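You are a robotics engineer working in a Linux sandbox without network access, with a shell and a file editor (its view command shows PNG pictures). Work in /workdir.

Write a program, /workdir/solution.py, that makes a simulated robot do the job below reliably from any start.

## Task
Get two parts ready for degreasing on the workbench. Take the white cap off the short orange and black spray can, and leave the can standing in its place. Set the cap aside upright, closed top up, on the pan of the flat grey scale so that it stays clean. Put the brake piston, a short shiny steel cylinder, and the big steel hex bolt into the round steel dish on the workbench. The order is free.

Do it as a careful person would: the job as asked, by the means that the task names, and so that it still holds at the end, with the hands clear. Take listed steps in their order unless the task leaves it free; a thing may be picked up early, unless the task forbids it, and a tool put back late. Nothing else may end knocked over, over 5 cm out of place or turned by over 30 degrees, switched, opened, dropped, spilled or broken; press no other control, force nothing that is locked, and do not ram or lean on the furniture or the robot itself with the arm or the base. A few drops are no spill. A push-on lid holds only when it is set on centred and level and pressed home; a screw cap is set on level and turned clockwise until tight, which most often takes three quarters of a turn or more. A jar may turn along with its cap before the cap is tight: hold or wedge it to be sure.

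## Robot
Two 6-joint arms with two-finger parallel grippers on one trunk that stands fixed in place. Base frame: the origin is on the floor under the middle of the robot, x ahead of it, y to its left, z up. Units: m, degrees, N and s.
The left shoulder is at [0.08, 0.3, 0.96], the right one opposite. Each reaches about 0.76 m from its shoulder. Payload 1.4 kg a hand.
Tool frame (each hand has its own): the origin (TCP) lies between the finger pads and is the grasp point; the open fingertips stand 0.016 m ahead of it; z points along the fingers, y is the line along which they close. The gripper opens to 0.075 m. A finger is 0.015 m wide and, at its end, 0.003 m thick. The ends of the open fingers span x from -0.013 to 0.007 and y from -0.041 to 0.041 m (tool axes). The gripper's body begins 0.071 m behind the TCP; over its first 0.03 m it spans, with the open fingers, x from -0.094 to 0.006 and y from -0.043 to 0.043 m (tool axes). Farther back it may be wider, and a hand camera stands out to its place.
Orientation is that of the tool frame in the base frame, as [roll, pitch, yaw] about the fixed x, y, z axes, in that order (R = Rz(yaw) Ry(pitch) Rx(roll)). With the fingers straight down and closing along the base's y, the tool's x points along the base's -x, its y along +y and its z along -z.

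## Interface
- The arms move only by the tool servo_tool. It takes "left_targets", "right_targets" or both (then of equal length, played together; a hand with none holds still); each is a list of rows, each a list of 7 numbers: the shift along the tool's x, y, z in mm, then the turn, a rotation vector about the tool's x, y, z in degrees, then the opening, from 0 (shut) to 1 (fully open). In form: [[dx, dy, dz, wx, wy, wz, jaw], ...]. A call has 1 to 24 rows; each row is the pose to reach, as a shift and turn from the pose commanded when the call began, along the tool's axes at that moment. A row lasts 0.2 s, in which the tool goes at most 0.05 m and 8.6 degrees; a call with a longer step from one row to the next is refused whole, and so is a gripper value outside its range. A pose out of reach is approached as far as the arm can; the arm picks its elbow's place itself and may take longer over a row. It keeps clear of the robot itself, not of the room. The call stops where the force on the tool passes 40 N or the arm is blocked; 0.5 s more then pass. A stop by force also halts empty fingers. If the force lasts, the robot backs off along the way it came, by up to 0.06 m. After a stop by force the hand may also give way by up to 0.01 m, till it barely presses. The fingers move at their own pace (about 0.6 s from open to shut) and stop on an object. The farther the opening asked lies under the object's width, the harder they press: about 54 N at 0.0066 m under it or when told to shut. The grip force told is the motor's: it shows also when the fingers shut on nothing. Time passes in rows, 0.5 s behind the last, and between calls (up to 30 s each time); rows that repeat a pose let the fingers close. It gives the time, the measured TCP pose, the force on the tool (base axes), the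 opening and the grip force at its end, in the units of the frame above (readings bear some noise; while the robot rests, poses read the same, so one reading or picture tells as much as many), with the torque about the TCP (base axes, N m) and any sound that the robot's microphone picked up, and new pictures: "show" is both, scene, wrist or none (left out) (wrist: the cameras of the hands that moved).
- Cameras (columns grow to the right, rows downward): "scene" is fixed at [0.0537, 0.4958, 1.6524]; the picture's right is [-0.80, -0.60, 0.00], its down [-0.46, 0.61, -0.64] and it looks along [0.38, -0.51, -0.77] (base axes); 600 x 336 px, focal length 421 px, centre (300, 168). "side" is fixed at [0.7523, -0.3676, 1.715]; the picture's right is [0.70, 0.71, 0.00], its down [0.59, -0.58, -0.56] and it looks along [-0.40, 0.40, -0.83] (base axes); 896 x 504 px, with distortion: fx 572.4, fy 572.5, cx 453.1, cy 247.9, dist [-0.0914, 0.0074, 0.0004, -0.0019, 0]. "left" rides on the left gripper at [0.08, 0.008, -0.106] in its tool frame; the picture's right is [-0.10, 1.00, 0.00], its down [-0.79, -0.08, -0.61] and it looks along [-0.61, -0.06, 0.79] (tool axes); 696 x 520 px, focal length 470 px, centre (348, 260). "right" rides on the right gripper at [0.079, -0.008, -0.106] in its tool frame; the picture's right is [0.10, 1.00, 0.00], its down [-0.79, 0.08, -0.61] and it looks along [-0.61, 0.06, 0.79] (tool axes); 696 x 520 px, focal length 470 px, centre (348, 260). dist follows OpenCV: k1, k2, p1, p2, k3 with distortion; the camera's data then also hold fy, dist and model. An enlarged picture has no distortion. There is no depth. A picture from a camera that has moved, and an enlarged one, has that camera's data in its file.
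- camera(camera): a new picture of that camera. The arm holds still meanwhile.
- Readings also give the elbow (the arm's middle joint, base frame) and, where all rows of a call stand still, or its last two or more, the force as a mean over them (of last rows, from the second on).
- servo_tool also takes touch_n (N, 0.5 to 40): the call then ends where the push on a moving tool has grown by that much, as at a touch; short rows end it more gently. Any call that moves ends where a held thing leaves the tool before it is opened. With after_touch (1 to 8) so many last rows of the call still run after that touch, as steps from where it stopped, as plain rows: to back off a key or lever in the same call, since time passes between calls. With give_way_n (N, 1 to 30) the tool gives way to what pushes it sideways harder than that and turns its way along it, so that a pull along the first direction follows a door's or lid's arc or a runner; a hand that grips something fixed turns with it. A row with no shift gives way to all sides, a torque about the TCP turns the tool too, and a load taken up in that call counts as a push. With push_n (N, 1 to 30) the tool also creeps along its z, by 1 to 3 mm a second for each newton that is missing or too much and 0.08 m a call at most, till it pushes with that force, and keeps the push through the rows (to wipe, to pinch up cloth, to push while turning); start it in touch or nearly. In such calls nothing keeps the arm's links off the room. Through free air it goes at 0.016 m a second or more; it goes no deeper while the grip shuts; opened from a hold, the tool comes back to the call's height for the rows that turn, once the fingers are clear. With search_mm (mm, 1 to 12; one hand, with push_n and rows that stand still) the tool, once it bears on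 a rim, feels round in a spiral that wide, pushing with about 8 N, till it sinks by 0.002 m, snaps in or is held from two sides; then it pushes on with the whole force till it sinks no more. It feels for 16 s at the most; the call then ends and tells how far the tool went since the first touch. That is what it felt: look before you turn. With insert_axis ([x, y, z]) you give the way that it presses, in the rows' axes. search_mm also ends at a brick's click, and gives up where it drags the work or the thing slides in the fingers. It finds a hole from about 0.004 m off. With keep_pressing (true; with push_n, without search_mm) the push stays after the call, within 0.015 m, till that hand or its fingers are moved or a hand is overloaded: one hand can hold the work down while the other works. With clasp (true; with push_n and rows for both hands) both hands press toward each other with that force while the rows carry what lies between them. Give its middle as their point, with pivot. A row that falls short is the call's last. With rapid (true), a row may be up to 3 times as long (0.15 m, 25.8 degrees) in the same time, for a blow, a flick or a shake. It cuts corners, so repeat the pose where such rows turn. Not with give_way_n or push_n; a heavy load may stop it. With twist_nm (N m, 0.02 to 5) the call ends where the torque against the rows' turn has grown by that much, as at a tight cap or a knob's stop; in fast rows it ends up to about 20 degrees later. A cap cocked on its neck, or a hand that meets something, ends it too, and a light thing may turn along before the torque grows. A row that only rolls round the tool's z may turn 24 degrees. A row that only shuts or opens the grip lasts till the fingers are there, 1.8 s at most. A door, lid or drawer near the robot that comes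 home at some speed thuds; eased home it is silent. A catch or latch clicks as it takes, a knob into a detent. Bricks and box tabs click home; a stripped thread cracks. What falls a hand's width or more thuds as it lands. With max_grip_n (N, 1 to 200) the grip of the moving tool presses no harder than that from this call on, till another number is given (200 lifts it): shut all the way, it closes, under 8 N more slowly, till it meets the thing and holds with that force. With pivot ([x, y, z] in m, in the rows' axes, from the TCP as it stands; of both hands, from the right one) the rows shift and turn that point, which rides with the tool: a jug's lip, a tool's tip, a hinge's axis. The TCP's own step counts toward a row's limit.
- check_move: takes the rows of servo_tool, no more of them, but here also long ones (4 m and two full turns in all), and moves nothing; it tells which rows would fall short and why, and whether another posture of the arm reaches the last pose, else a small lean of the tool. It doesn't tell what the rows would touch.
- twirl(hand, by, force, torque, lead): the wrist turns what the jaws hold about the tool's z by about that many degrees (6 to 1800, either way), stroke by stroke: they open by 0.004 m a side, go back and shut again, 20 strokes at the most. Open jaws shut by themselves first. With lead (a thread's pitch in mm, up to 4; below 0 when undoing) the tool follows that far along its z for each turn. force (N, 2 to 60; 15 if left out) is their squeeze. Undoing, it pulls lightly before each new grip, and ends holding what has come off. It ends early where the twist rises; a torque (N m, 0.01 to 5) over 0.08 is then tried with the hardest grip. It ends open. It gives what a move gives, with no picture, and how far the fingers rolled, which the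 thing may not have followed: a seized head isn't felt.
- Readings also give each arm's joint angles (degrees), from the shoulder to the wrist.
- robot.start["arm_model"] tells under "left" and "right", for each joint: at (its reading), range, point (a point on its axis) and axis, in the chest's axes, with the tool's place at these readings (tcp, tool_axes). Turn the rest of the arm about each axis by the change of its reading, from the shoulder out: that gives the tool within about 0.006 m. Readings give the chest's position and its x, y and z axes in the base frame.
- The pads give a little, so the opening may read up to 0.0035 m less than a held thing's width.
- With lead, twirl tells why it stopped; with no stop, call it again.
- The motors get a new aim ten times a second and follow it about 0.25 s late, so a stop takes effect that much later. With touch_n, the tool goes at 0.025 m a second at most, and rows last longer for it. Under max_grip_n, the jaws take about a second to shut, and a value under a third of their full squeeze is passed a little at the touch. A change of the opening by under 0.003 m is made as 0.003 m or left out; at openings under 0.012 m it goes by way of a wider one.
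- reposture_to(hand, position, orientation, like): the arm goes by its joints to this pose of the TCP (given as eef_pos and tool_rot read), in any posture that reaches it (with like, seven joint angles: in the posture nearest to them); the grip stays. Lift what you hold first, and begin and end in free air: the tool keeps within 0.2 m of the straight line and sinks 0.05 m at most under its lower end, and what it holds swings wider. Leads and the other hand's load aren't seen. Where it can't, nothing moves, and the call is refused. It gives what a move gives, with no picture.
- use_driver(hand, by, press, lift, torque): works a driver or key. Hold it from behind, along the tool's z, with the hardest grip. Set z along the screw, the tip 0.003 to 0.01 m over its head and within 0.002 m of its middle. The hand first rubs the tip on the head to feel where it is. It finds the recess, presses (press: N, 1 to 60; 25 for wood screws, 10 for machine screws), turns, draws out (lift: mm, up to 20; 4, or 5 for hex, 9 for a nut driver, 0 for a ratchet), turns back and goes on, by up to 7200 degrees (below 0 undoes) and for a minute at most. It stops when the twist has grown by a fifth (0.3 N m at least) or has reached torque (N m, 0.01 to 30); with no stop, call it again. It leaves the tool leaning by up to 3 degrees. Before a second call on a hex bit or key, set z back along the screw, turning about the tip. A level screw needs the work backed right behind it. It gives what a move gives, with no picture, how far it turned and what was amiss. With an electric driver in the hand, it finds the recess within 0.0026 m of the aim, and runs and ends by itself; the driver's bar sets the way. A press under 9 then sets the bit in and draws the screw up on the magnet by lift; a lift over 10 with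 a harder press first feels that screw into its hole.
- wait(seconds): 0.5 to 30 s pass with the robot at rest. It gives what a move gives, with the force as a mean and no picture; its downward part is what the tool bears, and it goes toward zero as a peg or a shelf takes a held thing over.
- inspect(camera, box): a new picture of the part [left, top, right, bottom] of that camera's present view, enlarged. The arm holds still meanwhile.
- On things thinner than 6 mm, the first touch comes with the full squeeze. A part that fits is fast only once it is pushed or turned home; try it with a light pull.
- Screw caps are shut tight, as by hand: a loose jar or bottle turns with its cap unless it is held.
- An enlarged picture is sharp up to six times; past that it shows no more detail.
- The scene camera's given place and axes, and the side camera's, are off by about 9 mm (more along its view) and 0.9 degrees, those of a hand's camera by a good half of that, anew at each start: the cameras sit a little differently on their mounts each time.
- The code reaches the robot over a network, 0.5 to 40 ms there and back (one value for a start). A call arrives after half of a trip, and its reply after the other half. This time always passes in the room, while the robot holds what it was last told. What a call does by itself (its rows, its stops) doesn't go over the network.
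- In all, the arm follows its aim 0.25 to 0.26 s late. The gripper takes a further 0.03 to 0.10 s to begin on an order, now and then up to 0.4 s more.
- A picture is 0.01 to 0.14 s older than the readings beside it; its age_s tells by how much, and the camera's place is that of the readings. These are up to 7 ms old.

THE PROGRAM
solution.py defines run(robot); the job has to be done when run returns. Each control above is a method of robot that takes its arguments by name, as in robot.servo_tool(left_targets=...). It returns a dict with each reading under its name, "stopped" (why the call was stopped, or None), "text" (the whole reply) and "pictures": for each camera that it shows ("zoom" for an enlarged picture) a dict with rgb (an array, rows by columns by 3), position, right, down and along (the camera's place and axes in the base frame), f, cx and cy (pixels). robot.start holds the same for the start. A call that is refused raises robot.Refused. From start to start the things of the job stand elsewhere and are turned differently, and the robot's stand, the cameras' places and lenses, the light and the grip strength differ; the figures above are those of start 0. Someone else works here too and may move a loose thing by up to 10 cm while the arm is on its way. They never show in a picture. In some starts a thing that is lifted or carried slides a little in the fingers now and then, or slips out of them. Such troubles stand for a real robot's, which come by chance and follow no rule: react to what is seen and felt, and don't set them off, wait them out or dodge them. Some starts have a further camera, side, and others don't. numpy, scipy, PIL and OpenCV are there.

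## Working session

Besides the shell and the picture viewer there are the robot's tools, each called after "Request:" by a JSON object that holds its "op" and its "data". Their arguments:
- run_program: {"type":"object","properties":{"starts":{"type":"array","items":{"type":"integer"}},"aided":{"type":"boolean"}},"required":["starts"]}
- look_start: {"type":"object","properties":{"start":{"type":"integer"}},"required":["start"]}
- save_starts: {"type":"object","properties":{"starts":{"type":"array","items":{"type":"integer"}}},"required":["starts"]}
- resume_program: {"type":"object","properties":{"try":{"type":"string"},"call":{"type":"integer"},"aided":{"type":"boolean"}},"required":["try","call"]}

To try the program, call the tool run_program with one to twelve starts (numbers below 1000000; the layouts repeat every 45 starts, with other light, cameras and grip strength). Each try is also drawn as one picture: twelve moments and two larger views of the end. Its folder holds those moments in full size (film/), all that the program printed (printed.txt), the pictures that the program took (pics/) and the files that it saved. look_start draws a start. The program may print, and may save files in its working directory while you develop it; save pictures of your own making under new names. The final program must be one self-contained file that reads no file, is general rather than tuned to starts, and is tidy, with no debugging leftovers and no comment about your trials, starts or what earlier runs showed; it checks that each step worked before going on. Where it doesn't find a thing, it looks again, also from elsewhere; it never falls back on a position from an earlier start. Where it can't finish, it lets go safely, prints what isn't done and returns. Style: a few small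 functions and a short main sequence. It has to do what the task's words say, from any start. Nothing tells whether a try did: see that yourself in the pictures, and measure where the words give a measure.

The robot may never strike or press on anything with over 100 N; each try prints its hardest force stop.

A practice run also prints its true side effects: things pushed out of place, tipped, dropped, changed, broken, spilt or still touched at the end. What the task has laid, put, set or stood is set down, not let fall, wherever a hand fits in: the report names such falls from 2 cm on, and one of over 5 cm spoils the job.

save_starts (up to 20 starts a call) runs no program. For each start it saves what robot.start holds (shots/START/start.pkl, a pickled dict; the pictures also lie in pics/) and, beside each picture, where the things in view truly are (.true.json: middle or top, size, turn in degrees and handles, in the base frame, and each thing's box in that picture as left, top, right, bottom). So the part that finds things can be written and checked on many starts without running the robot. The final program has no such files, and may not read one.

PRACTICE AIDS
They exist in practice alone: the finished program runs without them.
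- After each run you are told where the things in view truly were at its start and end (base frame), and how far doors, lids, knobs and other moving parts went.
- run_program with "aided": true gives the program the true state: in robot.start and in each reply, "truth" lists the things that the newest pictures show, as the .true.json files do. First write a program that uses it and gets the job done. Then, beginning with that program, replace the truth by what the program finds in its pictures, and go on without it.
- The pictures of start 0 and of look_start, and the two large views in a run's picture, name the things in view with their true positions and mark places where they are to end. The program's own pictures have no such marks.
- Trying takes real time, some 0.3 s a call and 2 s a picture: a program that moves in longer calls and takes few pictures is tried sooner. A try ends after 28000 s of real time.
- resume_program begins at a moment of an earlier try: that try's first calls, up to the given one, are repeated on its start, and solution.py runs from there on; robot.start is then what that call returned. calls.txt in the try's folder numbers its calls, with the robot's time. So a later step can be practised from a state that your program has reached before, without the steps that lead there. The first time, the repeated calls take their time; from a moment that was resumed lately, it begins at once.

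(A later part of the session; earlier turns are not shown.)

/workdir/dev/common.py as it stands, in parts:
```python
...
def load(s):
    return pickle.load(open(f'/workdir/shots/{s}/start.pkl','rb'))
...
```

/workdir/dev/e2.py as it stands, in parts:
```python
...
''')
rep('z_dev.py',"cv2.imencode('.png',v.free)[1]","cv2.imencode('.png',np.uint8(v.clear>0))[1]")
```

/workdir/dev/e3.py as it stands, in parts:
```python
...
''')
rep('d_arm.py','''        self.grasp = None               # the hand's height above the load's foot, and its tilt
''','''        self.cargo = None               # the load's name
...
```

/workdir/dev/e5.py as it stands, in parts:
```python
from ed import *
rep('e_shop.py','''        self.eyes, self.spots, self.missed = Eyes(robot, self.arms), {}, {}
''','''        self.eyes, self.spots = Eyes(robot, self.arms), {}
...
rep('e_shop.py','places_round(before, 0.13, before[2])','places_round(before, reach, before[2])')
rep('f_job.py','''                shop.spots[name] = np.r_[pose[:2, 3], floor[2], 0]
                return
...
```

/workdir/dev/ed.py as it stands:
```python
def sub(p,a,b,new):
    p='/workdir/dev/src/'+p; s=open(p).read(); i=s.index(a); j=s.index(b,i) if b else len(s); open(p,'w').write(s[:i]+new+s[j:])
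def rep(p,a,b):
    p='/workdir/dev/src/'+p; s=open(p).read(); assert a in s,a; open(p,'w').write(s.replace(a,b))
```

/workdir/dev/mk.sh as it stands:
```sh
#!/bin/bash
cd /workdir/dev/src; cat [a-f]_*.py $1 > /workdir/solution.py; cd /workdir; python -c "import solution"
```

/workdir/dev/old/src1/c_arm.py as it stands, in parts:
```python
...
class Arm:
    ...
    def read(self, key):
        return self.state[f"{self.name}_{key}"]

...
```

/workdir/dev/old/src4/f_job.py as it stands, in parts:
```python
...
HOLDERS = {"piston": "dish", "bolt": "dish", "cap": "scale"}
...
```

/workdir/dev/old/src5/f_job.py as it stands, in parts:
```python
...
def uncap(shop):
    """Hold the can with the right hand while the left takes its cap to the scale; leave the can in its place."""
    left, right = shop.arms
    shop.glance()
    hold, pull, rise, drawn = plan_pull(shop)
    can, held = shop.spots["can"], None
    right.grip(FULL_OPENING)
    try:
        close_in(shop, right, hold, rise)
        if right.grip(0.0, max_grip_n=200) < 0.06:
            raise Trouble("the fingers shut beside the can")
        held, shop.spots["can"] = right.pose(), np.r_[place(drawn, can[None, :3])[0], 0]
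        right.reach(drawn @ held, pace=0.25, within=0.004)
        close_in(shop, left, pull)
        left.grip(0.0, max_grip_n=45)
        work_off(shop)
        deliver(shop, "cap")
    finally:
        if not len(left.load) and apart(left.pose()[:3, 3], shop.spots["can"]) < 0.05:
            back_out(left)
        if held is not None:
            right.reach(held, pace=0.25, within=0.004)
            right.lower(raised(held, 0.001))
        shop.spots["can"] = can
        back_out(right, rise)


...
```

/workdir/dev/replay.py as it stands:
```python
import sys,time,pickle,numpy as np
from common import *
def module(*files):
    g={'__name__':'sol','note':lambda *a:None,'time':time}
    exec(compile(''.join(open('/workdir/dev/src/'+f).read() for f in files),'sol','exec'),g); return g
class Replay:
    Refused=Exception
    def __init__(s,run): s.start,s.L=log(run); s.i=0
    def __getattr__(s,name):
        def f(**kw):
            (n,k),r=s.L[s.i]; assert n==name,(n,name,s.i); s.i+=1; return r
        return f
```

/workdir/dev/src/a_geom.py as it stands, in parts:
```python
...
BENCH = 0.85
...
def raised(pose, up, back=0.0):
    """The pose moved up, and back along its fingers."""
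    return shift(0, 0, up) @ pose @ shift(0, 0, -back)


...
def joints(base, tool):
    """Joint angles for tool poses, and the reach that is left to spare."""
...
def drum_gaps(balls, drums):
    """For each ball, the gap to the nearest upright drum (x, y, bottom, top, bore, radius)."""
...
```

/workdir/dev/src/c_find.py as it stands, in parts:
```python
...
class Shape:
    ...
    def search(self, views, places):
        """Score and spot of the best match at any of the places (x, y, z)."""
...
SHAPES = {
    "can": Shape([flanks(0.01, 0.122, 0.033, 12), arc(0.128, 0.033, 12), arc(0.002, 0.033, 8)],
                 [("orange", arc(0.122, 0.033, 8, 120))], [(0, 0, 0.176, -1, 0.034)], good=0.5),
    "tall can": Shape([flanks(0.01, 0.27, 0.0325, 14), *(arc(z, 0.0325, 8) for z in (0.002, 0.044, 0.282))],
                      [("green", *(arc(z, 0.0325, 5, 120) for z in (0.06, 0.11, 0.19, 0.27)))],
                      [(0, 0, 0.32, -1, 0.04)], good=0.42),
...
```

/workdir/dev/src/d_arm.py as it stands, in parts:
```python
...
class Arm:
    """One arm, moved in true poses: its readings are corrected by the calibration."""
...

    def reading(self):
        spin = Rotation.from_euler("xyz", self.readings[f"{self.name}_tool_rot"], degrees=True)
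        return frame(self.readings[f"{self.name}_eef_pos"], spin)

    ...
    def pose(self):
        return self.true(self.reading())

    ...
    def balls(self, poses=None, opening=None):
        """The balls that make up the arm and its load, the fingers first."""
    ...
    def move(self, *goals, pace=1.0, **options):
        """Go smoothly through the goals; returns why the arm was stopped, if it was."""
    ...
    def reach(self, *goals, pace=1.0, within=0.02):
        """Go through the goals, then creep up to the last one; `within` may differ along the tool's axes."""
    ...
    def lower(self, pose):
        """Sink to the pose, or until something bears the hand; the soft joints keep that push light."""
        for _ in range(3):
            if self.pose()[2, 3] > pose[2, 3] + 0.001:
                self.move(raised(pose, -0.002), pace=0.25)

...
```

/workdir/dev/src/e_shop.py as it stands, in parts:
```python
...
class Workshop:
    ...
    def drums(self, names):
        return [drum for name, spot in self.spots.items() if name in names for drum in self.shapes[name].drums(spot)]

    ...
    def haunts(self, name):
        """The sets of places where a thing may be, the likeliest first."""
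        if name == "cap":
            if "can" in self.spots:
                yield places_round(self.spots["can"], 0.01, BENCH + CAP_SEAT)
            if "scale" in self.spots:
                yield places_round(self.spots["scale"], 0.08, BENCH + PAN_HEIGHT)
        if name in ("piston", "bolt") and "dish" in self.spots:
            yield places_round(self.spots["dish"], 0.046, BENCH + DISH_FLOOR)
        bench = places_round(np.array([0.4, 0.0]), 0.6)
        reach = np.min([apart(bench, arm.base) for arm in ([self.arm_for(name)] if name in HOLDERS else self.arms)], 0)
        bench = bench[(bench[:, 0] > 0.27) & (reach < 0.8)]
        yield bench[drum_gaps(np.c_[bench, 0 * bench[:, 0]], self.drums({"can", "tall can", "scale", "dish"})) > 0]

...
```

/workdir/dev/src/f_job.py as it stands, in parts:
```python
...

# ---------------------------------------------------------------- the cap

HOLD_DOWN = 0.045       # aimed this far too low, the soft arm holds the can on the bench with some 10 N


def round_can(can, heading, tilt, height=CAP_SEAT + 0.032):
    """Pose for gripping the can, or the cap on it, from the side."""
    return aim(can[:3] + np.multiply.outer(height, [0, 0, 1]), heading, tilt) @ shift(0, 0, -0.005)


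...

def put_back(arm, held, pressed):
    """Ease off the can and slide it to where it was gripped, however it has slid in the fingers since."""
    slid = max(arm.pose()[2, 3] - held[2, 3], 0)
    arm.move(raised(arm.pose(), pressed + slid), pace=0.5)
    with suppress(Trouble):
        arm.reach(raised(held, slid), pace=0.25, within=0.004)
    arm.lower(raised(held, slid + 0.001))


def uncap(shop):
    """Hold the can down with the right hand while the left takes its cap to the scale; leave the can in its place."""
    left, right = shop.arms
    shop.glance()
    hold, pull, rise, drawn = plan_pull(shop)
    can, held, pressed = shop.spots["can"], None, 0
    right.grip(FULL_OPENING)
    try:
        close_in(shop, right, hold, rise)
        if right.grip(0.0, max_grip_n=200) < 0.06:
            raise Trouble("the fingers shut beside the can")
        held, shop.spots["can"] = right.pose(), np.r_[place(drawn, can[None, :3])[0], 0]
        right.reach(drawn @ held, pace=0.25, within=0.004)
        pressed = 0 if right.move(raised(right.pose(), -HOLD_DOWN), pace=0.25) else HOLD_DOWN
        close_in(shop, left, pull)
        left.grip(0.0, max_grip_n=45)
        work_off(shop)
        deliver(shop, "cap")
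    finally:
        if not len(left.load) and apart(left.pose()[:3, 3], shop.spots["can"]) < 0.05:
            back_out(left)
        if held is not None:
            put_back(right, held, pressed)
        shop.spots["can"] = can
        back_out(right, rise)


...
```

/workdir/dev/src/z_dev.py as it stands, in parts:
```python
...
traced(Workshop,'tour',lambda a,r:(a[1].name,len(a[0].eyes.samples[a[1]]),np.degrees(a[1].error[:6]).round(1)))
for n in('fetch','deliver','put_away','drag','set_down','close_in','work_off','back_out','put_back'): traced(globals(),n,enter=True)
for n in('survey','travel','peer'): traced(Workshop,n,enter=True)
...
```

View /workdir/dev/a.png

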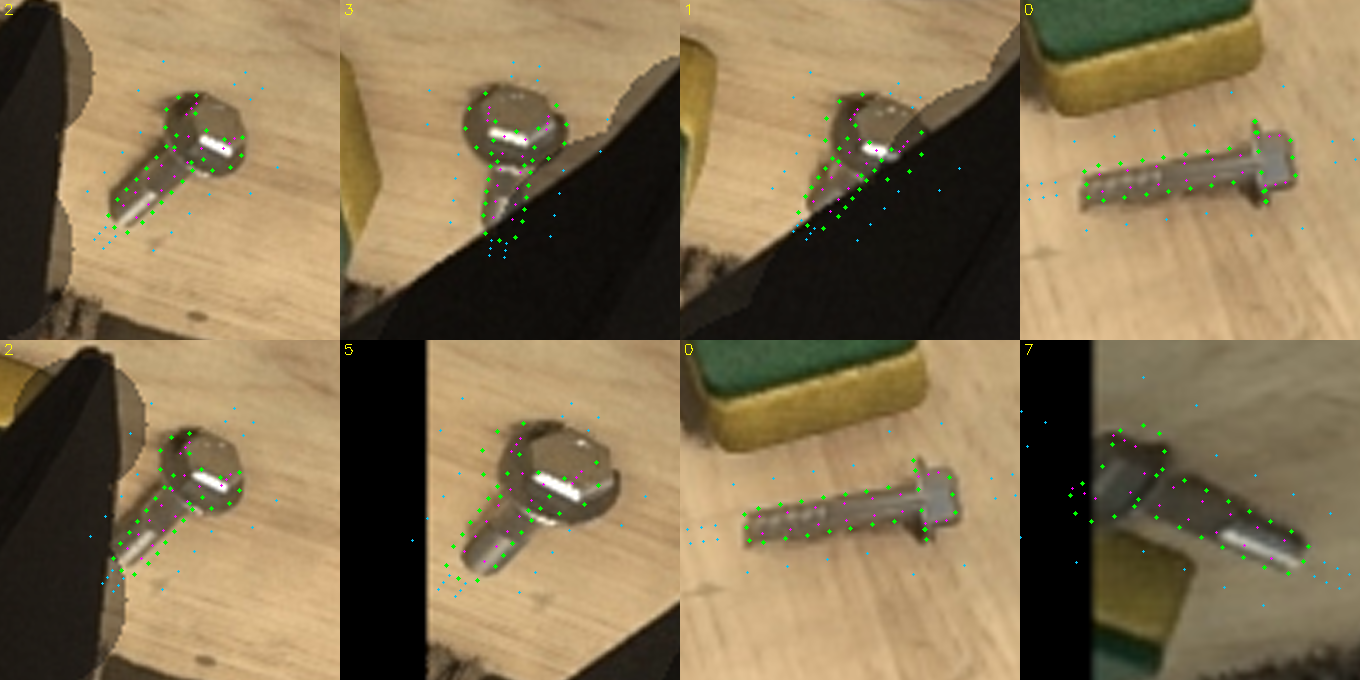

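```bash
cd /workdir/dev; grep "#114" ../runs/043_start102/notes.txt; python - <<'E'
import pickle,glob,re,numpy as np
st,L=pickle.load(open('../runs/043_start102/log.pkl','rb')); print(L[113][1]['text'][:900])
for f in sorted(glob.glob('../runs/04[0-9]*/notes.txt')):
    N=open(f).read().split('\n')
    for i,l in enumerate(N):
        if l.startswith('>> close_in  left'):
            j=max(k for k in range(i) if N[k].startswith('   #')); j0=max(k for k in range(j) if N[k].startswith('   #')); pl=[x for x in N[:i] if 'plan_pull' in x][-1]
            z=lambda s:np.array(eval(re.search(r'-> (\(.*?\))',s)[1].replace(' ',',')))
            tl=[x.split()[-1] for x in N[j:i] if 'TRUE can' in x]
            print(f.split('/')[2],re.search(r'\[.*?\]',pl)[0],z(N[j0]),((z(N[j])-z(N[j0]))*1000).round(0),re.search(r'F \(.*?\)',N[j])[0],tl,'STOP' if 'stopped' in N[j] else '')
E
```

```text
   #114 159.0 r 7 r [44.5,-1.5,5.8,-0.0,-0.0,-0.0,0.0]  -> (0.4971 -0.066 0.9428) F (2.2 0.7 0.9) w 0.0653 stopped in row 7 (right hand): the force on the tool passed its limit at 40 N (the readings are from after the (stops so far: 1, the hardest at 40 N)
time_s: 159.0
left_eef_pos: [0.2184, 0.3286, 1.0385]
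left_tool_rot: [-179.9, 25.7, -170.1]
left_force: [-0.5, -0.7, 0.3]
left_wrist_torque: [-0.02, -0.03, 0.0]
left_grip_width: 0.0749
left_finger_force: 0.1
left_joint angles: [-10.4, -36.0, 0.0, 116.3, 74.0, 89.7, -0.4]
left_elbow: [-0.0732, 0.276, 1.174]
right_eef_pos: [0.4971, -0.066, 0.9428]
right_tool_rot: [144.8, 87.4, 177.7]
right_force: [2.2, 0.7, 0.9]
right_wrist_torque: [-0.23, 0.38, -0.08]
right_grip_width: 0.0653
right_finger_force: 57.3
right_joint angles: [25.6, 21.8, 0.0, 138.1, -67.7, 82.6, 1.2]
right_elbow: [0.166, -0.2491, 1.2053]
right joints allow a turn about the tool's z of: [110.0, -110.0]
chest position: [0.0002, 0.0001, 0.9599]
chest axes: [[1.0, 0.0001, 0.0], [-0.0001, 1.0, -0.0001], [0.0, 0.0001, 1.0]]
stops so far: 1, the hardest at 40 N
stopped in row 7 (right hand): the force on the tool passed its limit at 4
040_start47 [65.1137, 82.5385, 0.098, -80.3908, 65.7978, 0.07, 0.0094] [0.5245 0.0159 0.9488] [-0.  5. -2.] F (-1.5 -2.0 9.2) ['2'] 
040_start62 [39.8508, 88.577, 0.102, -69.9954, 65.9653, 0.044, 0.0797] [0.6284 0.0914 0.9322] [ 1.  4. -3.] F (-7.2 -7.6 16.4) ['0'] 
040_start66 [90.9759, 75.7585, 0.0881, -86.1781, 64.44, 0.0545, 0.0032] [0.4956 0.0429 0.9414] [-3.  3. -3.] F (1.1 -2.7 9.3) ['2'] 
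040_start70 [94.6719, 77.3271, 0.0905, -77.8196, 60.9354, 0.025, 0.0213] [0.5184 0.0527 0.9523] [-2.  2. -3.] F (0.9 -1.6 8.7) ['3'] 
040_start71 [91.0087, 75.3931, 0.0912, -92.1521, 62.9939, 0.0477, 0.0] [0.4353 0.0341 0.9411] [-2.  6. -3.] F (-1.8 -2.6 11.9) ['1'] 
040_start74 [63.7393, 85.0077, 0.102, -56.6894, 52.1627, 0.0364, 0.0031] [0.5137 0.2287 0.9742] [-1.  1. -4.] F (-2.8 -3.9 10.0) [] 
041_start90 [85.5108, 80.4346, 0.0942, -78.0451, 65.9808, 0.0131, 0.0266] [0.5528 0.1044 0.9479] [-1.  3. -2.] F (0.0 -1.6 6.7) ['2'] 
041_start91 [79.8053, 83.177, 0.0992, -61.2617, 65.9421, 0.049, 0.0198] [ 0.5648 -0.0106  0.9648] [-4.  2. -4.] F (-2.5 -2.4 9.3) ['3'] 
041_start92 [68.0341, 82.3307, 0.0977, -78.323, 65.957, 0.0699, 0.0] [0.5329 0.0146 0.9462] [ 3.  6. -1.] F (-1.9 -1.9 9.2) ['3'] 
041_start93 [80.8469, 83.3721, 0.0994, -59.763, 66.0, 0.046, 0.0311] [ 0.5674 -0.0192  0.9609] [-3.  4. -2.] F (-1.3 -0.6 8.7) ['3'] 
041_start94 [97.7752, 75.4911, 0.0879, -80.0154, 61.5675, 0.0283, 0.0006] [0.4833 0.1087 0.9425] [-2.  3. -3.] F (1.7 -0.2 9.5) ['1'] 
041_start95 [95.1324, 77.6083, 0.0929, -83.3796, 59.4231, 0.0224, 0.0] [0.4638 0.0932 0.9352] [-2.  5. -1.] F (-4.7 -3.5 9.2) ['1'] 
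042_start100 [97.1189, 76.5939, 0.0909, -80.3559, 65.1001, 0.0208, 0.0001] [0.4982 0.1132 0.9351] [-2.  3. -1.] F (-1.6 -1.6 9.4) ['2'] 
042_start101 [71.9505, 77.4586, 0.0913, -102.9912, 64.4161, 0.0418, 0.0017] [ 0.4131 -0.0512  0.9453] [ 1.  9. -2.] F (-2.7 -1.4 11.6) ['3'] 
042_start96 [92.0073, 75.4223, 0.0878, -85.7765, 62.4238, 0.0574, 0.0] [0.4758 0.0609 0.9424] [-1.  3. -3.] F (-2.7 -4.1 11.1) ['2'] 
042_start97 [93.3896, 76.7773, 0.0912, -84.0849, 63.9512, 0.0449, 0.0] [0.4769 0.0736 0.9448] [-4.  3. -3.] F (-1.3 -1.9 11.5) ['1'] 
042_start98 [94.3906, 75.1551, 0.0859, -81.2212, 63.5656, 0.0332, 0.0111] [0.5184 0.0422 0.9544] [-3.  1. -3.] F (-3.0 -4.4 7.1) ['2'] 
042_start99 [92.1143, 76.3724, 0.092, -87.4805, 62.1323, 0.0537, 0.0] [0.4558 0.0519 0.9583] [-4.  4. -5.] F (-3.8 -3.8 12.2) ['2'] 
043_start100 [97.4323, 76.0079, 0.0892, -80.2087, 65.1145, 0.02, 0.0] [0.4983 0.1147 0.9372] [-3.  3. -2.] F (-0.5 -1.3 10.3) ['2'] 
043_start102 [33.6691, 84.3883, 0.0973, -83.7947, 65.8509, 0.07, 0.0442] [ 0.4954 -0.0669  0.9374] [2. 1. 5.] F (2.2 0.7 0.9) ['3'] STOP
043_start103 [91.821, 78.2411, 0.0921, -79.5892, 66.0, 0.0313, 0.0251] [0.5262 0.0595 0.963 ] [-5.  1. -3.] F (-3.3 -3.3 8.9) ['3'] 
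043_start104 [64.3416, 79.8294, 0.0935, -101.7454, 65.8014, 0.069, 0.0151] [ 0.4173 -0.0632  0.9549] [ 2. 10. -2.] F (-3.4 -3.2 12.8) ['4'] 
043_start105 [90.9339, 77.7949, 0.0917, -80.9697, 65.9654, 0.0211, 0.0187] [0.5392 0.0511 0.9433] [-3.  2. -2.] F (-0.7 -2.6 9.0) ['3'] 
043_start93 [80.8867, 83.4478, 0.0993, -59.607, 66.0, 0.0467, 0.0332] [ 0.5658 -0.0223  0.9537] [-4.  2. -1.] F (-2.4 -2.6 10.0) ['3'] 
```

```bash
cd /workdir; grep -l "keep_pressing\|push_n" runs/*/solution.py dev/*.py dev/old/*/* 2>/dev/null | head; grep -l touch_n runs/*/solution.py | head -3; sed -n 105,118p runs/043_start102/calls.txt | cut -c1-200; cat dev/snap.py | head -30; ls runs/043_start102/film
```

```text
runs/018_start1/solution.py
runs/020_start1/solution.py
runs/008_start2/solution.py
runs/011_start2/solution.py
runs/012_start0/solution.py
105 149.5 s servo_tool
106 150.2 s servo_tool
107 150.2 s camera
108 151.9 s servo_tool
109 151.9 s camera
110 152.7 s servo_tool
111 154.3 s servo_tool
112 156.3 s servo_tool
113 157.1 s servo_tool
114 159.0 s servo_tool
115 163.9 s servo_tool
116 163.9 s camera
117 165.6 s servo_tool
118 165.6 s camera
# snap.py run call[,call..] : state of the Workshop after these calls -> snaps/<run>_<call>.pkl (replays the run's own solution)
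from replay import *
run=sys.argv[1]; calls=[int(c) for c in sys.argv[2].split(',')]
src=open(f'/workdir/runs/{run}/solution.py').read() if os.path.exists(f'/workdir/runs/{run}/solution.py') else open(sys.argv[3]).read()
g={'__name__':'sol'}; exec(src.split('# ---- development only')[0],g)
SH=[]; W=g['Workshop']; i0=W.__init__
def init(s,r): SH.append(s); i0(s,r)
W.__init__=init
class Done(BaseException): pass
class R(Replay):
    class Refused(Exception): pass
    def __getattr__(s,name):
        f0=Replay.__getattr__(s,name)
        def f(**kw):
            if s.i in calls:
                sh=SH[0]; e=sh.eyes
                st=dict(start=s.start,spots=sh.spots,arms=[{k:v for k,v in a.__dict__.items() if k not in('robot','readings')} for a in sh.arms],
                        eye=e.error,ref=(e.reference.rgb,e.reference.lens,e.reference.pose),pattern=e.pattern,samples=[e.samples[a] for a in sh.arms])
                os.makedirs('snaps',exist_ok=True); pickle.dump(st,open(f'snaps/{run}_{s.i}.pkl','wb'))
                if s.i==max(calls): raise Done
            return f0(**kw)
        return f
try: g['run'](R(run))
except Done: print('ok')
00_0s.png
01_12s.png
02_31s.png
03_69s.png
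04_85s.png
05_98s.png
06_124s.png
07_150s.png
08_177s.png
09_199s.png
10_237s.png
11_257s.png
```

```bash
cd /workdir; for r in 018_start1 020_start1; do grep -n "keep_pressing\|push_n" runs/$r/solution.py | cut -c1-220; grep -n -A2 "push_n" runs/$r/notes.txt runs/$r/printed.txt 2>/dev/null | cut -c1-330 | head -14; done; python - <<'E'
import cv2
a=cv2.imread('runs/043_start102/film/08_177s.png'); cv2.imwrite('dev/a.png',cv2.resize(a[30:370,80:560],None,fx=2.2,fy=2.2,interpolation=cv2.INTER_CUBIC))
E
```

```text
19:            r=robot.servo_tool(left_targets=[[0,0,0,0,0,0,0]]*8,push_n=22,insert_axis=[float(v) for v in L.T@[0,0,1]]); show(k,r)
17:        r=robot.servo_tool(left_targets=[[0,0,0,0,0,0,0]]*4,push_n=22,insert_axis=[float(v) for v in L.T@[0,0,-1]]); show('%d %s'%(k,r['time_s']),r)
```

View /workdir/dev/a.png

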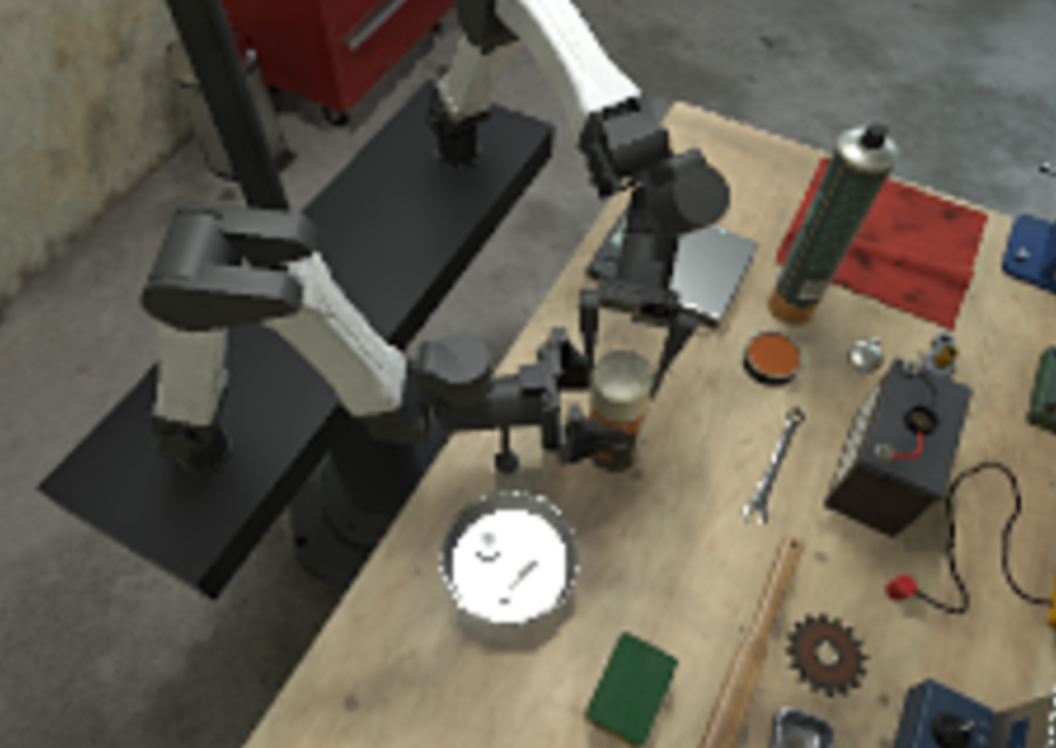

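```bash
cd /workdir/dev; cat > t_cam.py <<'E'
from t_plan import *
import glob,re
for f in sorted(glob.glob('../runs/04[0-9]*/notes.txt')):
    d=f[:-9]; N=open(f).read().split('\n'); I=[i for i,l in enumerate(N) if l.startswith('>> close_in  left')]
    if not I: continue
    j=max(k for k in range(I[0]) if N[k].startswith('   #')); n=int(N[j].split()[0][1:]); st,L=pickle.load(open(d+'log.pkl','rb')); SN=pickle.load(open(d+'snaps.pkl','rb'))[0]
    s=SN[min(k for k in SN if k>=n)]; a=Arm.__new__(Arm); a.__dict__.update(s['arms'][1]); row=d[8:]
    for k in(n-2,n-1):
        a.readings=L[k][1]; b=a.balls(); p=a.pose(); row+=f' | z {p[2,3]:.4f} tilt {np.degrees(np.arccos(-p[2,2])):.1f} cam {1000*(b[:,2]-b[:,3]-BENCH).min():.0f} F {a.readings["right_force"][2]} q5 {np.degrees(a.joints(p)[0][4]):.0f}'
    print(row)
E
python t_cam.py
```

```text
040_start47/ | z 0.9475 tilt 83.0 cam 11 F 0.2 q5 -42 | z 0.9454 tilt 87.5 cam -0 F 9.2 q5 -43
040_start62/ | z 0.9479 tilt 86.0 cam 5 F 2.3 q5 -5 | z 0.9454 tilt 87.7 cam -1 F 16.4 q5 -6
040_start66/ | z 0.9333 tilt 75.6 cam 14 F 0.7 q5 -64 | z 0.9300 tilt 79.1 cam 3 F 9.3 q5 -67
040_start70/ | z 0.9415 tilt 77.6 cam 18 F 0.9 q5 -67 | z 0.9386 tilt 80.2 cam 9 F 8.7 q5 -69
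040_start71/ | z 0.9370 tilt 75.5 cam 18 F 1.5 q5 -62 | z 0.9346 tilt 80.2 cam 5 F 11.9 q5 -67
040_start74/ | z 0.9472 tilt 85.8 cam 5 F -0.4 q5 -17 | z 0.9430 tilt 88.8 cam -6 F 10.0 q5 -17
041_start90/ | z 0.9449 tilt 80.4 cam 15 F -0.1 q5 -56 | z 0.9429 tilt 83.2 cam 7 F 6.7 q5 -57
041_start91/ | z 0.9471 tilt 83.5 cam 10 F 0.3 q5 -64 | z 0.9438 tilt 86.0 cam 1 F 9.3 q5 -66
041_start92/ | z 0.9439 tilt 82.4 cam 9 F 0.9 q5 -47 | z 0.9429 tilt 87.5 cam -2 F 9.2 q5 -49
041_start93/ | z 0.9546 tilt 83.0 cam 19 F 0.5 q5 -63 | z 0.9524 tilt 85.7 cam 11 F 8.7 q5 -65
041_start94/ | z 0.9369 tilt 75.4 cam 18 F 0.7 q5 -63 | z 0.9343 tilt 78.8 cam 8 F 9.5 q5 -67
041_start95/ | z 0.9427 tilt 77.5 cam 19 F 1.3 q5 -61 | z 0.9417 tilt 81.0 cam 10 F 9.2 q5 -64
042_start100/ | z 0.9397 tilt 76.4 cam 19 F 1.7 q5 -63 | z 0.9380 tilt 79.9 cam 9 F 9.4 q5 -66
042_start101/ | z 0.9374 tilt 77.3 cam 14 F 0.1 q5 -53 | z 0.9353 tilt 83.1 cam -0 F 11.6 q5 -56
042_start96/ | z 0.9379 tilt 75.7 cam 19 F 1.2 q5 -64 | z 0.9354 tilt 79.2 cam 8 F 11.1 q5 -67
042_start97/ | z 0.9426 tilt 77.0 cam 20 F 2.3 q5 -63 | z 0.9398 tilt 81.0 cam 8 F 11.5 q5 -67
042_start98/ | z 0.9411 tilt 75.3 cam 23 F -0.6 q5 -65 | z 0.9374 tilt 78.4 cam 12 F 7.1 q5 -68
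042_start99/ | z 0.9381 tilt 76.6 cam 17 F 0.6 q5 -62 | z 0.9338 tilt 80.6 cam 3 F 12.2 q5 -67
043_start100/ | z 0.9414 tilt 76.3 cam 21 F -1.2 q5 -63 | z 0.9394 tilt 79.0 cam 13 F 10.3 q5 -66
043_start102/ | z 0.9442 tilt 84.7 cam 4 F -0.1 q5 -7 | z 0.9496 tilt 89.9 cam -1 F 0.9 q5 -7
043_start103/ | z 0.9441 tilt 78.8 cam 17 F 1.4 q5 -65 | z 0.9407 tilt 81.5 cam 8 F 8.9 q5 -67
043_start104/ | z 0.9469 tilt 80.0 cam 18 F -0.2 q5 -45 | z 0.9455 tilt 86.6 cam 2 F 12.8 q5 -47
043_start105/ | z 0.9423 tilt 78.0 cam 18 F 0.4 q5 -65 | z 0.9402 tilt 80.7 cam 10 F 9.0 q5 -67
043_start93/ | z 0.9455 tilt 83.6 cam 8 F -0.3 q5 -64 | z 0.9437 tilt 86.1 cam 1 F 10.0 q5 -66
```

```bash
cd /workdir/dev; python - <<'E'
from ed import *
sub('f_job.py','HOLD_DOWN = ','def round_can','')
rep('f_job.py','---- the cap\n\n','---- the cap\n\n')
sub('f_job.py','def put_back','def uncap','''def hold_down(arm):
    """Press the gripped can onto the bench with some 10 N, in steps, so that the soft wrist keeps its tilt."""
    below = raised(arm.pose(), -0.013)
    for _ in range(4):
        arm.move(below, pace=0.25)
        if arm.force()[2] > 10:
            break


def put_back(arm, held):
    """Ease off the can and set it where it was gripped, however it has slid in the fingers since."""
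    slid = max(arm.pose()[2, 3] - held[2, 3], 0)
    with suppress(Trouble):
        arm.reach(raised(arm.pose(), 0.01), pace=0.5, within=0.005)
        arm.reach(raised(held, slid + 0.007), pace=0.25, within=0.004)
    arm.lower(raised(held, slid + 0.001))


''')
rep('f_job.py','can, held, pressed = shop.spots["can"], None, 0','can, held = shop.spots["can"], None')
rep('f_job.py','''        pressed = 0 if right.move(raised(right.pose(), -HOLD_DOWN), pace=0.25) else HOLD_DOWN
''','''        hold_down(right)
''')
rep('f_job.py','put_back(right, held, pressed)','put_back(right, held)')
rep('d_arm.py','''    def reading(self):''','''    def force(self):
        return self.readings[f"{self.name}_force"]

    def reading(self):''')
rep('e_shop.py','''        yield bench[drum_gaps(np.c_[bench, 0 * bench[:, 0]], self.drums({"can", "tall can", "scale", "dish"})) > 0]''',
'''        yield bench[drum_gaps(np.c_[bench, 0 * bench[:, 0]], self.drums(set(SHAPES) - set(HOLDERS))) > 0.008]''')
rep('z_dev.py',"'back_out','put_back')","'back_out','put_back','hold_down')")
E
grep -n -B3 -A3 "the cap$" src/f_job.py; ./mk.sh z_dev.py
```

```text
197-    set_down(arm, pose)
198-
199-
200:# ---------------------------------------------------------------- the cap
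201-
202-def round_can(can, heading, tilt, height=CAP_SEAT + 0.032):
203-    """Pose for gripping the can, or the cap on it, from the side."""
```

Request:
{"op": "run_program", "data": {"starts": [102,104,74,106,107,108], "aided": true}}

```text
start 102: the program ran to its end; ended at 259 s after 206 calls; force stops 0; side effects: none; picture: runs/044_start102/film.png
truly, at the start (base frame, m): small capped brake cleaner can middle [0.538, -0.069, 0.931], turned -6.0 degrees; lid middle [0.538, -0.069, 1.003], turned -6.0 degrees; scale pan top [0.47, 0.25, 0.883], turned -90.0 degrees; brake piston middle [0.356, -0.107, 0.865], turned 59.0 degrees; steel parts dish middle [0.456, -0.247, 0.871], turned -27.0 degrees; M10 hex bolt middle [0.653, -0.146, 0.858], turned -24.0 degrees; scale tare key middle [0.37, 0.197, 0.879], slid to -0.0 (shut 0.0, open 0.002); parts scale middle [0.445, 0.25, 0.866], turned -90.0 degrees; sponge middle [0.63, -0.305, 0.866]; brake cleaner can middle [0.62, 0.265, 0.996], turned -90.0 degrees; copper paste tin middle [0.625, 0.16, 0.863], turned -90.0 degrees; left workbench drawer middle [0.625, 0.289, 0.724], slid to 0.0 (shut 0.0, open 0.685); middle workbench drawer middle [0.625, -0.15, 0.724], slid to 0.0 (shut 0.0, open 0.685); brake disc middle [0.67, -0.47, 0.852], turned -90.0 degrees; bench can spray button middle [0.62, 0.265, 1.153], slid to -0.0 (shut 0.0, open 0.003); wire brush middle [0.725, -0.21, 0.87], turned -90.0 degrees
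truly, at the end (base frame, m): small capped brake cleaner can middle [0.532, -0.069, 0.931], turned -6.0 degrees; lid middle [0.468, 0.252, 0.906], turned 20.0 degrees; scale pan top [0.47, 0.25, 0.883], turned -90.0 degrees; brake piston middle [0.422, -0.251, 0.879], turned 39.0 degrees; steel parts dish middle [0.456, -0.247, 0.871], turned -27.0 degrees; M10 hex bolt middle [0.474, -0.259, 0.872], turned 77.0 degrees; scale tare key middle [0.37, 0.197, 0.879], slid to -0.0 (shut 0.0, open 0.002); parts scale middle [0.445, 0.25, 0.866], turned -90.0 degrees; brake cleaner can middle [0.62, 0.265, 0.996], turned -90.0 degrees; bench can spray button middle [0.62, 0.265, 1.153], slid to -0.0 (shut 0.0, open 0.003); sponge middle [0.63, -0.305, 0.866]
truly, parts that move: scale tare key slides from 0 (shut) to 2 (open) mm: -0 at the start, -0 to -0 on the way, -0 at the end; left workbench drawer slides from 0 (shut) to 685 (open) mm: 0 at the start, 0 to 0 on the way, 0 at the end; middle workbench drawer slides from 0 (shut) to 685 (open) mm: 0 at the start, 0 to 0 on the way, 0 at the end; bench can spray button slides from 0 (shut) to 3 (open) mm: -0 at the start, -0 to -0 on the way, -0 at the end; bath timer dial turns from 0 (shut) to 90 (open) degrees: 0 at the start, 0 to 0 on the way, 0 at the end

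start 104: the program ran to its end; ended at 588 s after 315 calls; force stops 0; side effects: none; picture: runs/044_start104/film.png
truly, at the start (base frame, m): small capped brake cleaner can middle [0.441, -0.065, 0.931], turned 22.0 degrees; lid middle [0.441, -0.065, 1.003], turned 22.0 degrees; scale pan top [0.47, 0.2, 0.883], turned -90.0 degrees; brake piston middle [0.408, 0.025, 0.865], turned -178.0 degrees; steel parts dish middle [0.424, -0.305, 0.871], turned 128.0 degrees; M10 hex bolt middle [0.631, -0.271, 0.858], turned -11.0 degrees; scale tare key middle [0.37, 0.147, 0.879], slid to -0.0 (shut 0.0, open 0.002); parts scale middle [0.445, 0.2, 0.866], turned -90.0 degrees; sponge middle [0.63, -0.355, 0.866]; wire brush middle [0.725, -0.26, 0.87], turned -90.0 degrees; brake cleaner can middle [0.62, 0.215, 0.996], turned -90.0 degrees; brake disc middle [0.67, -0.52, 0.852], turned -90.0 degrees; left workbench drawer middle [0.625, 0.239, 0.724], slid to 0.0 (shut 0.0, open 0.685); copper paste tin middle [0.625, 0.11, 0.863], turned -90.0 degrees; spanner middle [0.68, -0.03, 0.854], turned -90.0 degrees; float bowl middle [0.8, -0.328, 0.867], turned -80.0 degrees
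truly, at the end (base frame, m): small capped brake cleaner can middle [0.441, -0.067, 0.931], turned 22.0 degrees; lid middle [0.469, 0.201, 0.906], turned 66.0 degrees; scale pan top [0.47, 0.2, 0.883], turned -90.0 degrees; brake piston middle [0.442, -0.279, 0.879], turned -102.0 degrees; steel parts dish middle [0.424, -0.305, 0.871], turned 129.0 degrees; M10 hex bolt middle [0.417, -0.32, 0.872], turned -32.0 degrees; scale tare key middle [0.37, 0.147, 0.879], slid to -0.0 (shut 0.0, open 0.002); parts scale middle [0.445, 0.2, 0.866], turned -90.0 degrees; brake cleaner can middle [0.62, 0.215, 0.996], turned -90.0 degrees; bench can spray button middle [0.62, 0.215, 1.153], slid to -0.0 (shut 0.0, open 0.003); sponge middle [0.63, -0.355, 0.866]
truly, parts that move: scale tare key slides from 0 (shut) to 2 (open) mm: -0 at the start, -0 to -0 on the way, -0 at the end; left workbench drawer slides from 0 (shut) to 685 (open) mm: 0 at the start, 0 to 0 on the way, 0 at the end; bench can spray button slides from 0 (shut) to 3 (open) mm: -0 at the start, -0 to -0 on the way, -0 at the end; middle workbench drawer slides from 0 (shut) to 685 (open) mm: 0 at the start, 0 to 0 on the way, 0 at the end; bronze bush slides from 0 (shut) to 26 (open) mm: 0 at the start, 0 to 0 on the way, 0 at the end; bath timer dial turns from 0 (shut) to 90 (open) degrees: 0 at the start, 0 to 0 on the way, 0 at the end
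Starting over: the bolt is not to be found
Starting over: the bolt is not to be found

start 74: the program ran to its end; ended at 266 s after 205 calls; force stops 0; side effects: none; picture: runs/044_start74/film.png
truly, at the start (base frame, m): small capped brake cleaner can middle [0.532, 0.229, 0.931], turned -114.0 degrees; lid middle [0.532, 0.229, 1.003], turned -114.0 degrees; scale pan top [0.52, 0.4, 0.883], turned -90.0 degrees; brake piston middle [0.446, 0.191, 0.865], turned -17.0 degrees; steel parts dish middle [0.539, -0.191, 0.871], turned 1.0 degrees; M10 hex bolt middle [0.618, -0.059, 0.858], turned -147.0 degrees; scale tare key middle [0.42, 0.347, 0.879], slid to -0.0 (shut 0.0, open 0.002); parts scale middle [0.495, 0.4, 0.866], turned -90.0 degrees; sponge middle [0.68, -0.155, 0.866]; brake disc middle [0.72, -0.32, 0.852], turned -90.0 degrees; right workbench drawer middle [0.675, -0.439, 0.724], slid to 0.0 (shut 0.0, open 0.685); measuring jug middle [0.68, -0.52, 0.922], turned -90.0 degrees; copper paste tin middle [0.675, 0.31, 0.863], turned -90.0 degrees; brake cleaner can middle [0.67, 0.415, 0.996], turned -90.0 degrees; wire brush middle [0.775, -0.06, 0.87], turned -90.0 degrees; left workbench drawer middle [0.675, 0.439, 0.724], slid to 0.0 (shut 0.0, open 0.685)
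truly, at the end (base frame, m): small capped brake cleaner can middle [0.526, 0.222, 0.931], turned -114.0 degrees; lid middle [0.515, 0.402, 0.906], turned -104.0 degrees; scale pan top [0.52, 0.4, 0.883], turned -90.0 degrees; brake piston middle [0.57, -0.192, 0.879], turned -79.0 degrees; steel parts dish middle [0.539, -0.191, 0.871], turned 1.0 degrees; M10 hex bolt middle [0.521, -0.168, 0.872], turned -113.0 degrees; scale tare key middle [0.42, 0.347, 0.879], slid to -0.0 (shut 0.0, open 0.002); parts scale middle [0.495, 0.4, 0.866], turned -90.0 degrees
truly, parts that move: scale tare key slides from 0 (shut) to 2 (open) mm: -0 at the start, -0 to -0 on the way, -0 at the end; right workbench drawer slides from 0 (shut) to 685 (open) mm: 0 at the start, 0 to 0 on the way, 0 at the end; left workbench drawer slides from 0 (shut) to 685 (open) mm: 0 at the start, 0 to 0 on the way, 0 at the end; middle workbench drawer slides from 0 (shut) to 685 (open) mm: 0 at the start, 0 to 0 on the way, 0 at the end; bench can spray button slides from 0 (shut) to 3 (open) mm: -0 at the start, -0 to -0 on the way, -0 at the end; bronze bush slides from 0 (shut) to 26 (open) mm: 0 at the start, 0 to 0 on the way, 0 at the end

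start 106: the program ran to its end; ended at 250 s after 198 calls; force stops 0; side effects: none; picture: runs/044_start106/film.png
truly, at the start (base frame, m): small capped brake cleaner can middle [0.586, 0.044, 0.931], turned -133.0 degrees; lid middle [0.586, 0.044, 1.003], turned -133.0 degrees; scale pan top [0.47, 0.25, 0.883], turned -90.0 degrees; brake piston middle [0.528, -0.075, 0.865], turned 171.0 degrees; steel parts dish middle [0.494, -0.232, 0.871], turned -7.0 degrees; M10 hex bolt middle [0.6, -0.043, 0.858], turned -146.0 degrees; scale tare key middle [0.37, 0.197, 0.879], slid to -0.0 (shut 0.0, open 0.002); parts scale middle [0.445, 0.25, 0.866], turned -90.0 degrees; sponge middle [0.63, -0.305, 0.866]; brake cleaner can middle [0.62, 0.265, 0.996], turned -90.0 degrees; copper paste tin middle [0.625, 0.16, 0.863], turned -90.0 degrees; left workbench drawer middle [0.625, 0.289, 0.724], slid to 0.0 (shut 0.0, open 0.685); middle workbench drawer middle [0.625, -0.15, 0.724], slid to 0.0 (shut 0.0, open 0.685); brake disc middle [0.67, -0.47, 0.852], turned -90.0 degrees; bench can spray button middle [0.62, 0.265, 1.153], slid to -0.0 (shut 0.0, open 0.003); red workshop rag middle [0.7, 0.454, 0.855], its own corners [[0.57, 0.579, 0.853], [0.572, 0.332, 0.855], [0.829, 0.333, 0.853], [0.83, 0.58, 0.854]], 97% lying open
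truly, at the end (base frame, m): small capped brake cleaner can middle [0.586, 0.042, 0.931], turned -133.0 degrees; lid middle [0.472, 0.242, 0.906], turned -115.0 degrees; scale pan top [0.47, 0.25, 0.883], turned -90.0 degrees; brake piston middle [0.46, -0.232, 0.879], turned 125.0 degrees; steel parts dish middle [0.494, -0.232, 0.871], turned -7.0 degrees; M10 hex bolt middle [0.509, -0.23, 0.872], turned -98.0 degrees; scale tare key middle [0.37, 0.197, 0.879], slid to -0.0 (shut 0.0, open 0.002); parts scale middle [0.445, 0.25, 0.866], turned -90.0 degrees; brake cleaner can middle [0.62, 0.265, 0.996], turned -90.0 degrees; bench can spray button middle [0.62, 0.265, 1.153], slid to -0.0 (shut 0.0, open 0.003); sponge middle [0.63, -0.305, 0.866]
truly, parts that move: scale tare key slides from 0 (shut) to 2 (open) mm: -0 at the start, -0 to -0 on the way, -0 at the end; left workbench drawer slides from 0 (shut) to 685 (open) mm: 0 at the start, 0 to 0 on the way, 0 at the end; middle workbench drawer slides from 0 (shut) to 685 (open) mm: 0 at the start, 0 to 0 on the way, 0 at the end; bench can spray button slides from 0 (shut) to 3 (open) mm: -0 at the start, -0 to -0 on the way, -0 at the end

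start 107: the program ran to its end; ended at 506 s after 339 calls; force stops 0; side effects: none; picture: runs/044_start107/film.png
truly, at the start (base frame, m): small capped brake cleaner can middle [0.693, 0.114, 0.931], turned -78.0 degrees; lid middle [0.693, 0.114, 1.003], turned -78.0 degrees; scale pan top [0.62, 0.3, 0.883], turned -90.0 degrees; brake piston middle [0.555, 0.123, 0.865], turned -112.0 degrees; steel parts dish middle [0.528, -0.219, 0.871], turned 175.0 degrees; M10 hex bolt middle [0.721, -0.027, 0.858], turned -35.0 degrees; scale tare key middle [0.52, 0.247, 0.879], slid to -0.0 (shut 0.0, open 0.002); parts scale middle [0.595, 0.3, 0.866], turned -90.0 degrees; brake cleaner can middle [0.77, 0.315, 0.996], turned -90.0 degrees; copper paste tin middle [0.775, 0.21, 0.863], turned -90.0 degrees; sponge middle [0.78, -0.255, 0.866]; left workbench drawer middle [0.775, 0.339, 0.724], slid to 0.0 (shut 0.0, open 0.685); brake disc middle [0.82, -0.42, 0.852], turned -90.0 degrees
truly, at the end (base frame, m): small capped brake cleaner can middle [0.694, 0.116, 0.931], turned -79.0 degrees; lid middle [0.62, 0.299, 0.906], turned -73.0 degrees; scale pan top [0.62, 0.3, 0.883], turned -90.0 degrees; brake piston middle [0.544, -0.228, 0.879], turned -177.0 degrees; steel parts dish middle [0.528, -0.219, 0.871], turned 175.0 degrees; M10 hex bolt middle [0.503, -0.209, 0.872], turned 19.0 degrees; scale tare key middle [0.52, 0.247, 0.879], slid to -0.0 (shut 0.0, open 0.002); parts scale middle [0.595, 0.3, 0.866], turned -90.0 degrees
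truly, parts that move: scale tare key slides from 0 (shut) to 2 (open) mm: -0 at the start, -0 to -0 on the way, -0 at the end; left workbench drawer slides from 0 (shut) to 685 (open) mm: 0 at the start, 0 to 0 on the way, 0 at the end; bench can spray button slides from 0 (shut) to 3 (open) mm: -0 at the start, -0 to -0 on the way, -0 at the end; middle workbench drawer slides from 0 (shut) to 685 (open) mm: 0 at the start, 0 to 0 on the way, 0 at the end; right workbench drawer slides from 0 (shut) to 685 (open) mm: 0 at the start, 0 to 0 on the way, 0 at the end; bronze bush slides from 0 (shut) to 26 (open) mm: 0 at the start, 0 to 0 on the way, 0 at the end
Starting over: the right hand was stopped: stopped in row 4 (right hand): the held thing left the tool; the commanded pose is now the measured one
Starting over: the hands cannot both get at the can

start 108: the program ran to its end; ended at 261 s after 206 calls; force stops 0; side effects: none; picture: runs/044_start108/film.png
truly, at the start (base frame, m): small capped brake cleaner can middle [0.471, 0.056, 0.931], turned 67.0 degrees; lid middle [0.471, 0.056, 1.003], turned 67.0 degrees; scale pan top [0.52, 0.3, 0.883], turned -90.0 degrees; brake piston middle [0.418, -0.056, 0.865], turned -100.0 degrees; steel parts dish middle [0.45, -0.241, 0.871], turned -39.0 degrees; M10 hex bolt middle [0.594, -0.09, 0.858], turned 165.0 degrees; scale tare key middle [0.42, 0.247, 0.879], slid to -0.0 (shut 0.0, open 0.002); parts scale middle [0.495, 0.3, 0.866], turned -90.0 degrees; sponge middle [0.68, -0.255, 0.866]; brake cleaner can middle [0.67, 0.315, 0.996], turned -90.0 degrees; copper paste tin middle [0.675, 0.21, 0.863], turned -90.0 degrees; left workbench drawer middle [0.675, 0.339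, 0.724], slid to 0.0 (shut 0.0, open 0.685); brake disc middle [0.72, -0.42, 0.852], turned -90.0 degrees; middle workbench drawer middle [0.675, -0.1, 0.724], slid to 0.0 (shut 0.0, open 0.685)
truly, at the end (base frame, m): small capped brake cleaner can middle [0.469, 0.053, 0.931], turned 67.0 degrees; lid middle [0.521, 0.296, 0.906], turned 103.0 degrees; scale pan top [0.52, 0.3, 0.883], turned -90.0 degrees; brake piston middle [0.446, -0.272, 0.879], turned -89.0 degrees; steel parts dish middle [0.45, -0.241, 0.871], turned -39.0 degrees; M10 hex bolt middle [0.463, -0.224, 0.872], turned 164.0 degrees; scale tare key middle [0.42, 0.247, 0.879], slid to -0.0 (shut 0.0, open 0.002); parts scale middle [0.495, 0.3, 0.866], turned -90.0 degrees
truly, parts that move: scale tare key slides from 0 (shut) to 2 (open) mm: -0 at the start, -0 to -0 on the way, -0 at the end; left workbench drawer slides from 0 (shut) to 685 (open) mm: 0 at the start, 0 to 0 on the way, 0 at the end; middle workbench drawer slides from 0 (shut) to 685 (open) mm: 0 at the start, 0 to 0 on the way, 0 at the end; bench can spray button slides from 0 (shut) to 3 (open) mm: -0 at the start, -0 to -0 on the way, -0 at the end; right workbench drawer slides from 0 (shut) to 685 (open) mm: 0 at the start, 0 to 0 on the way, 0 at the end
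```

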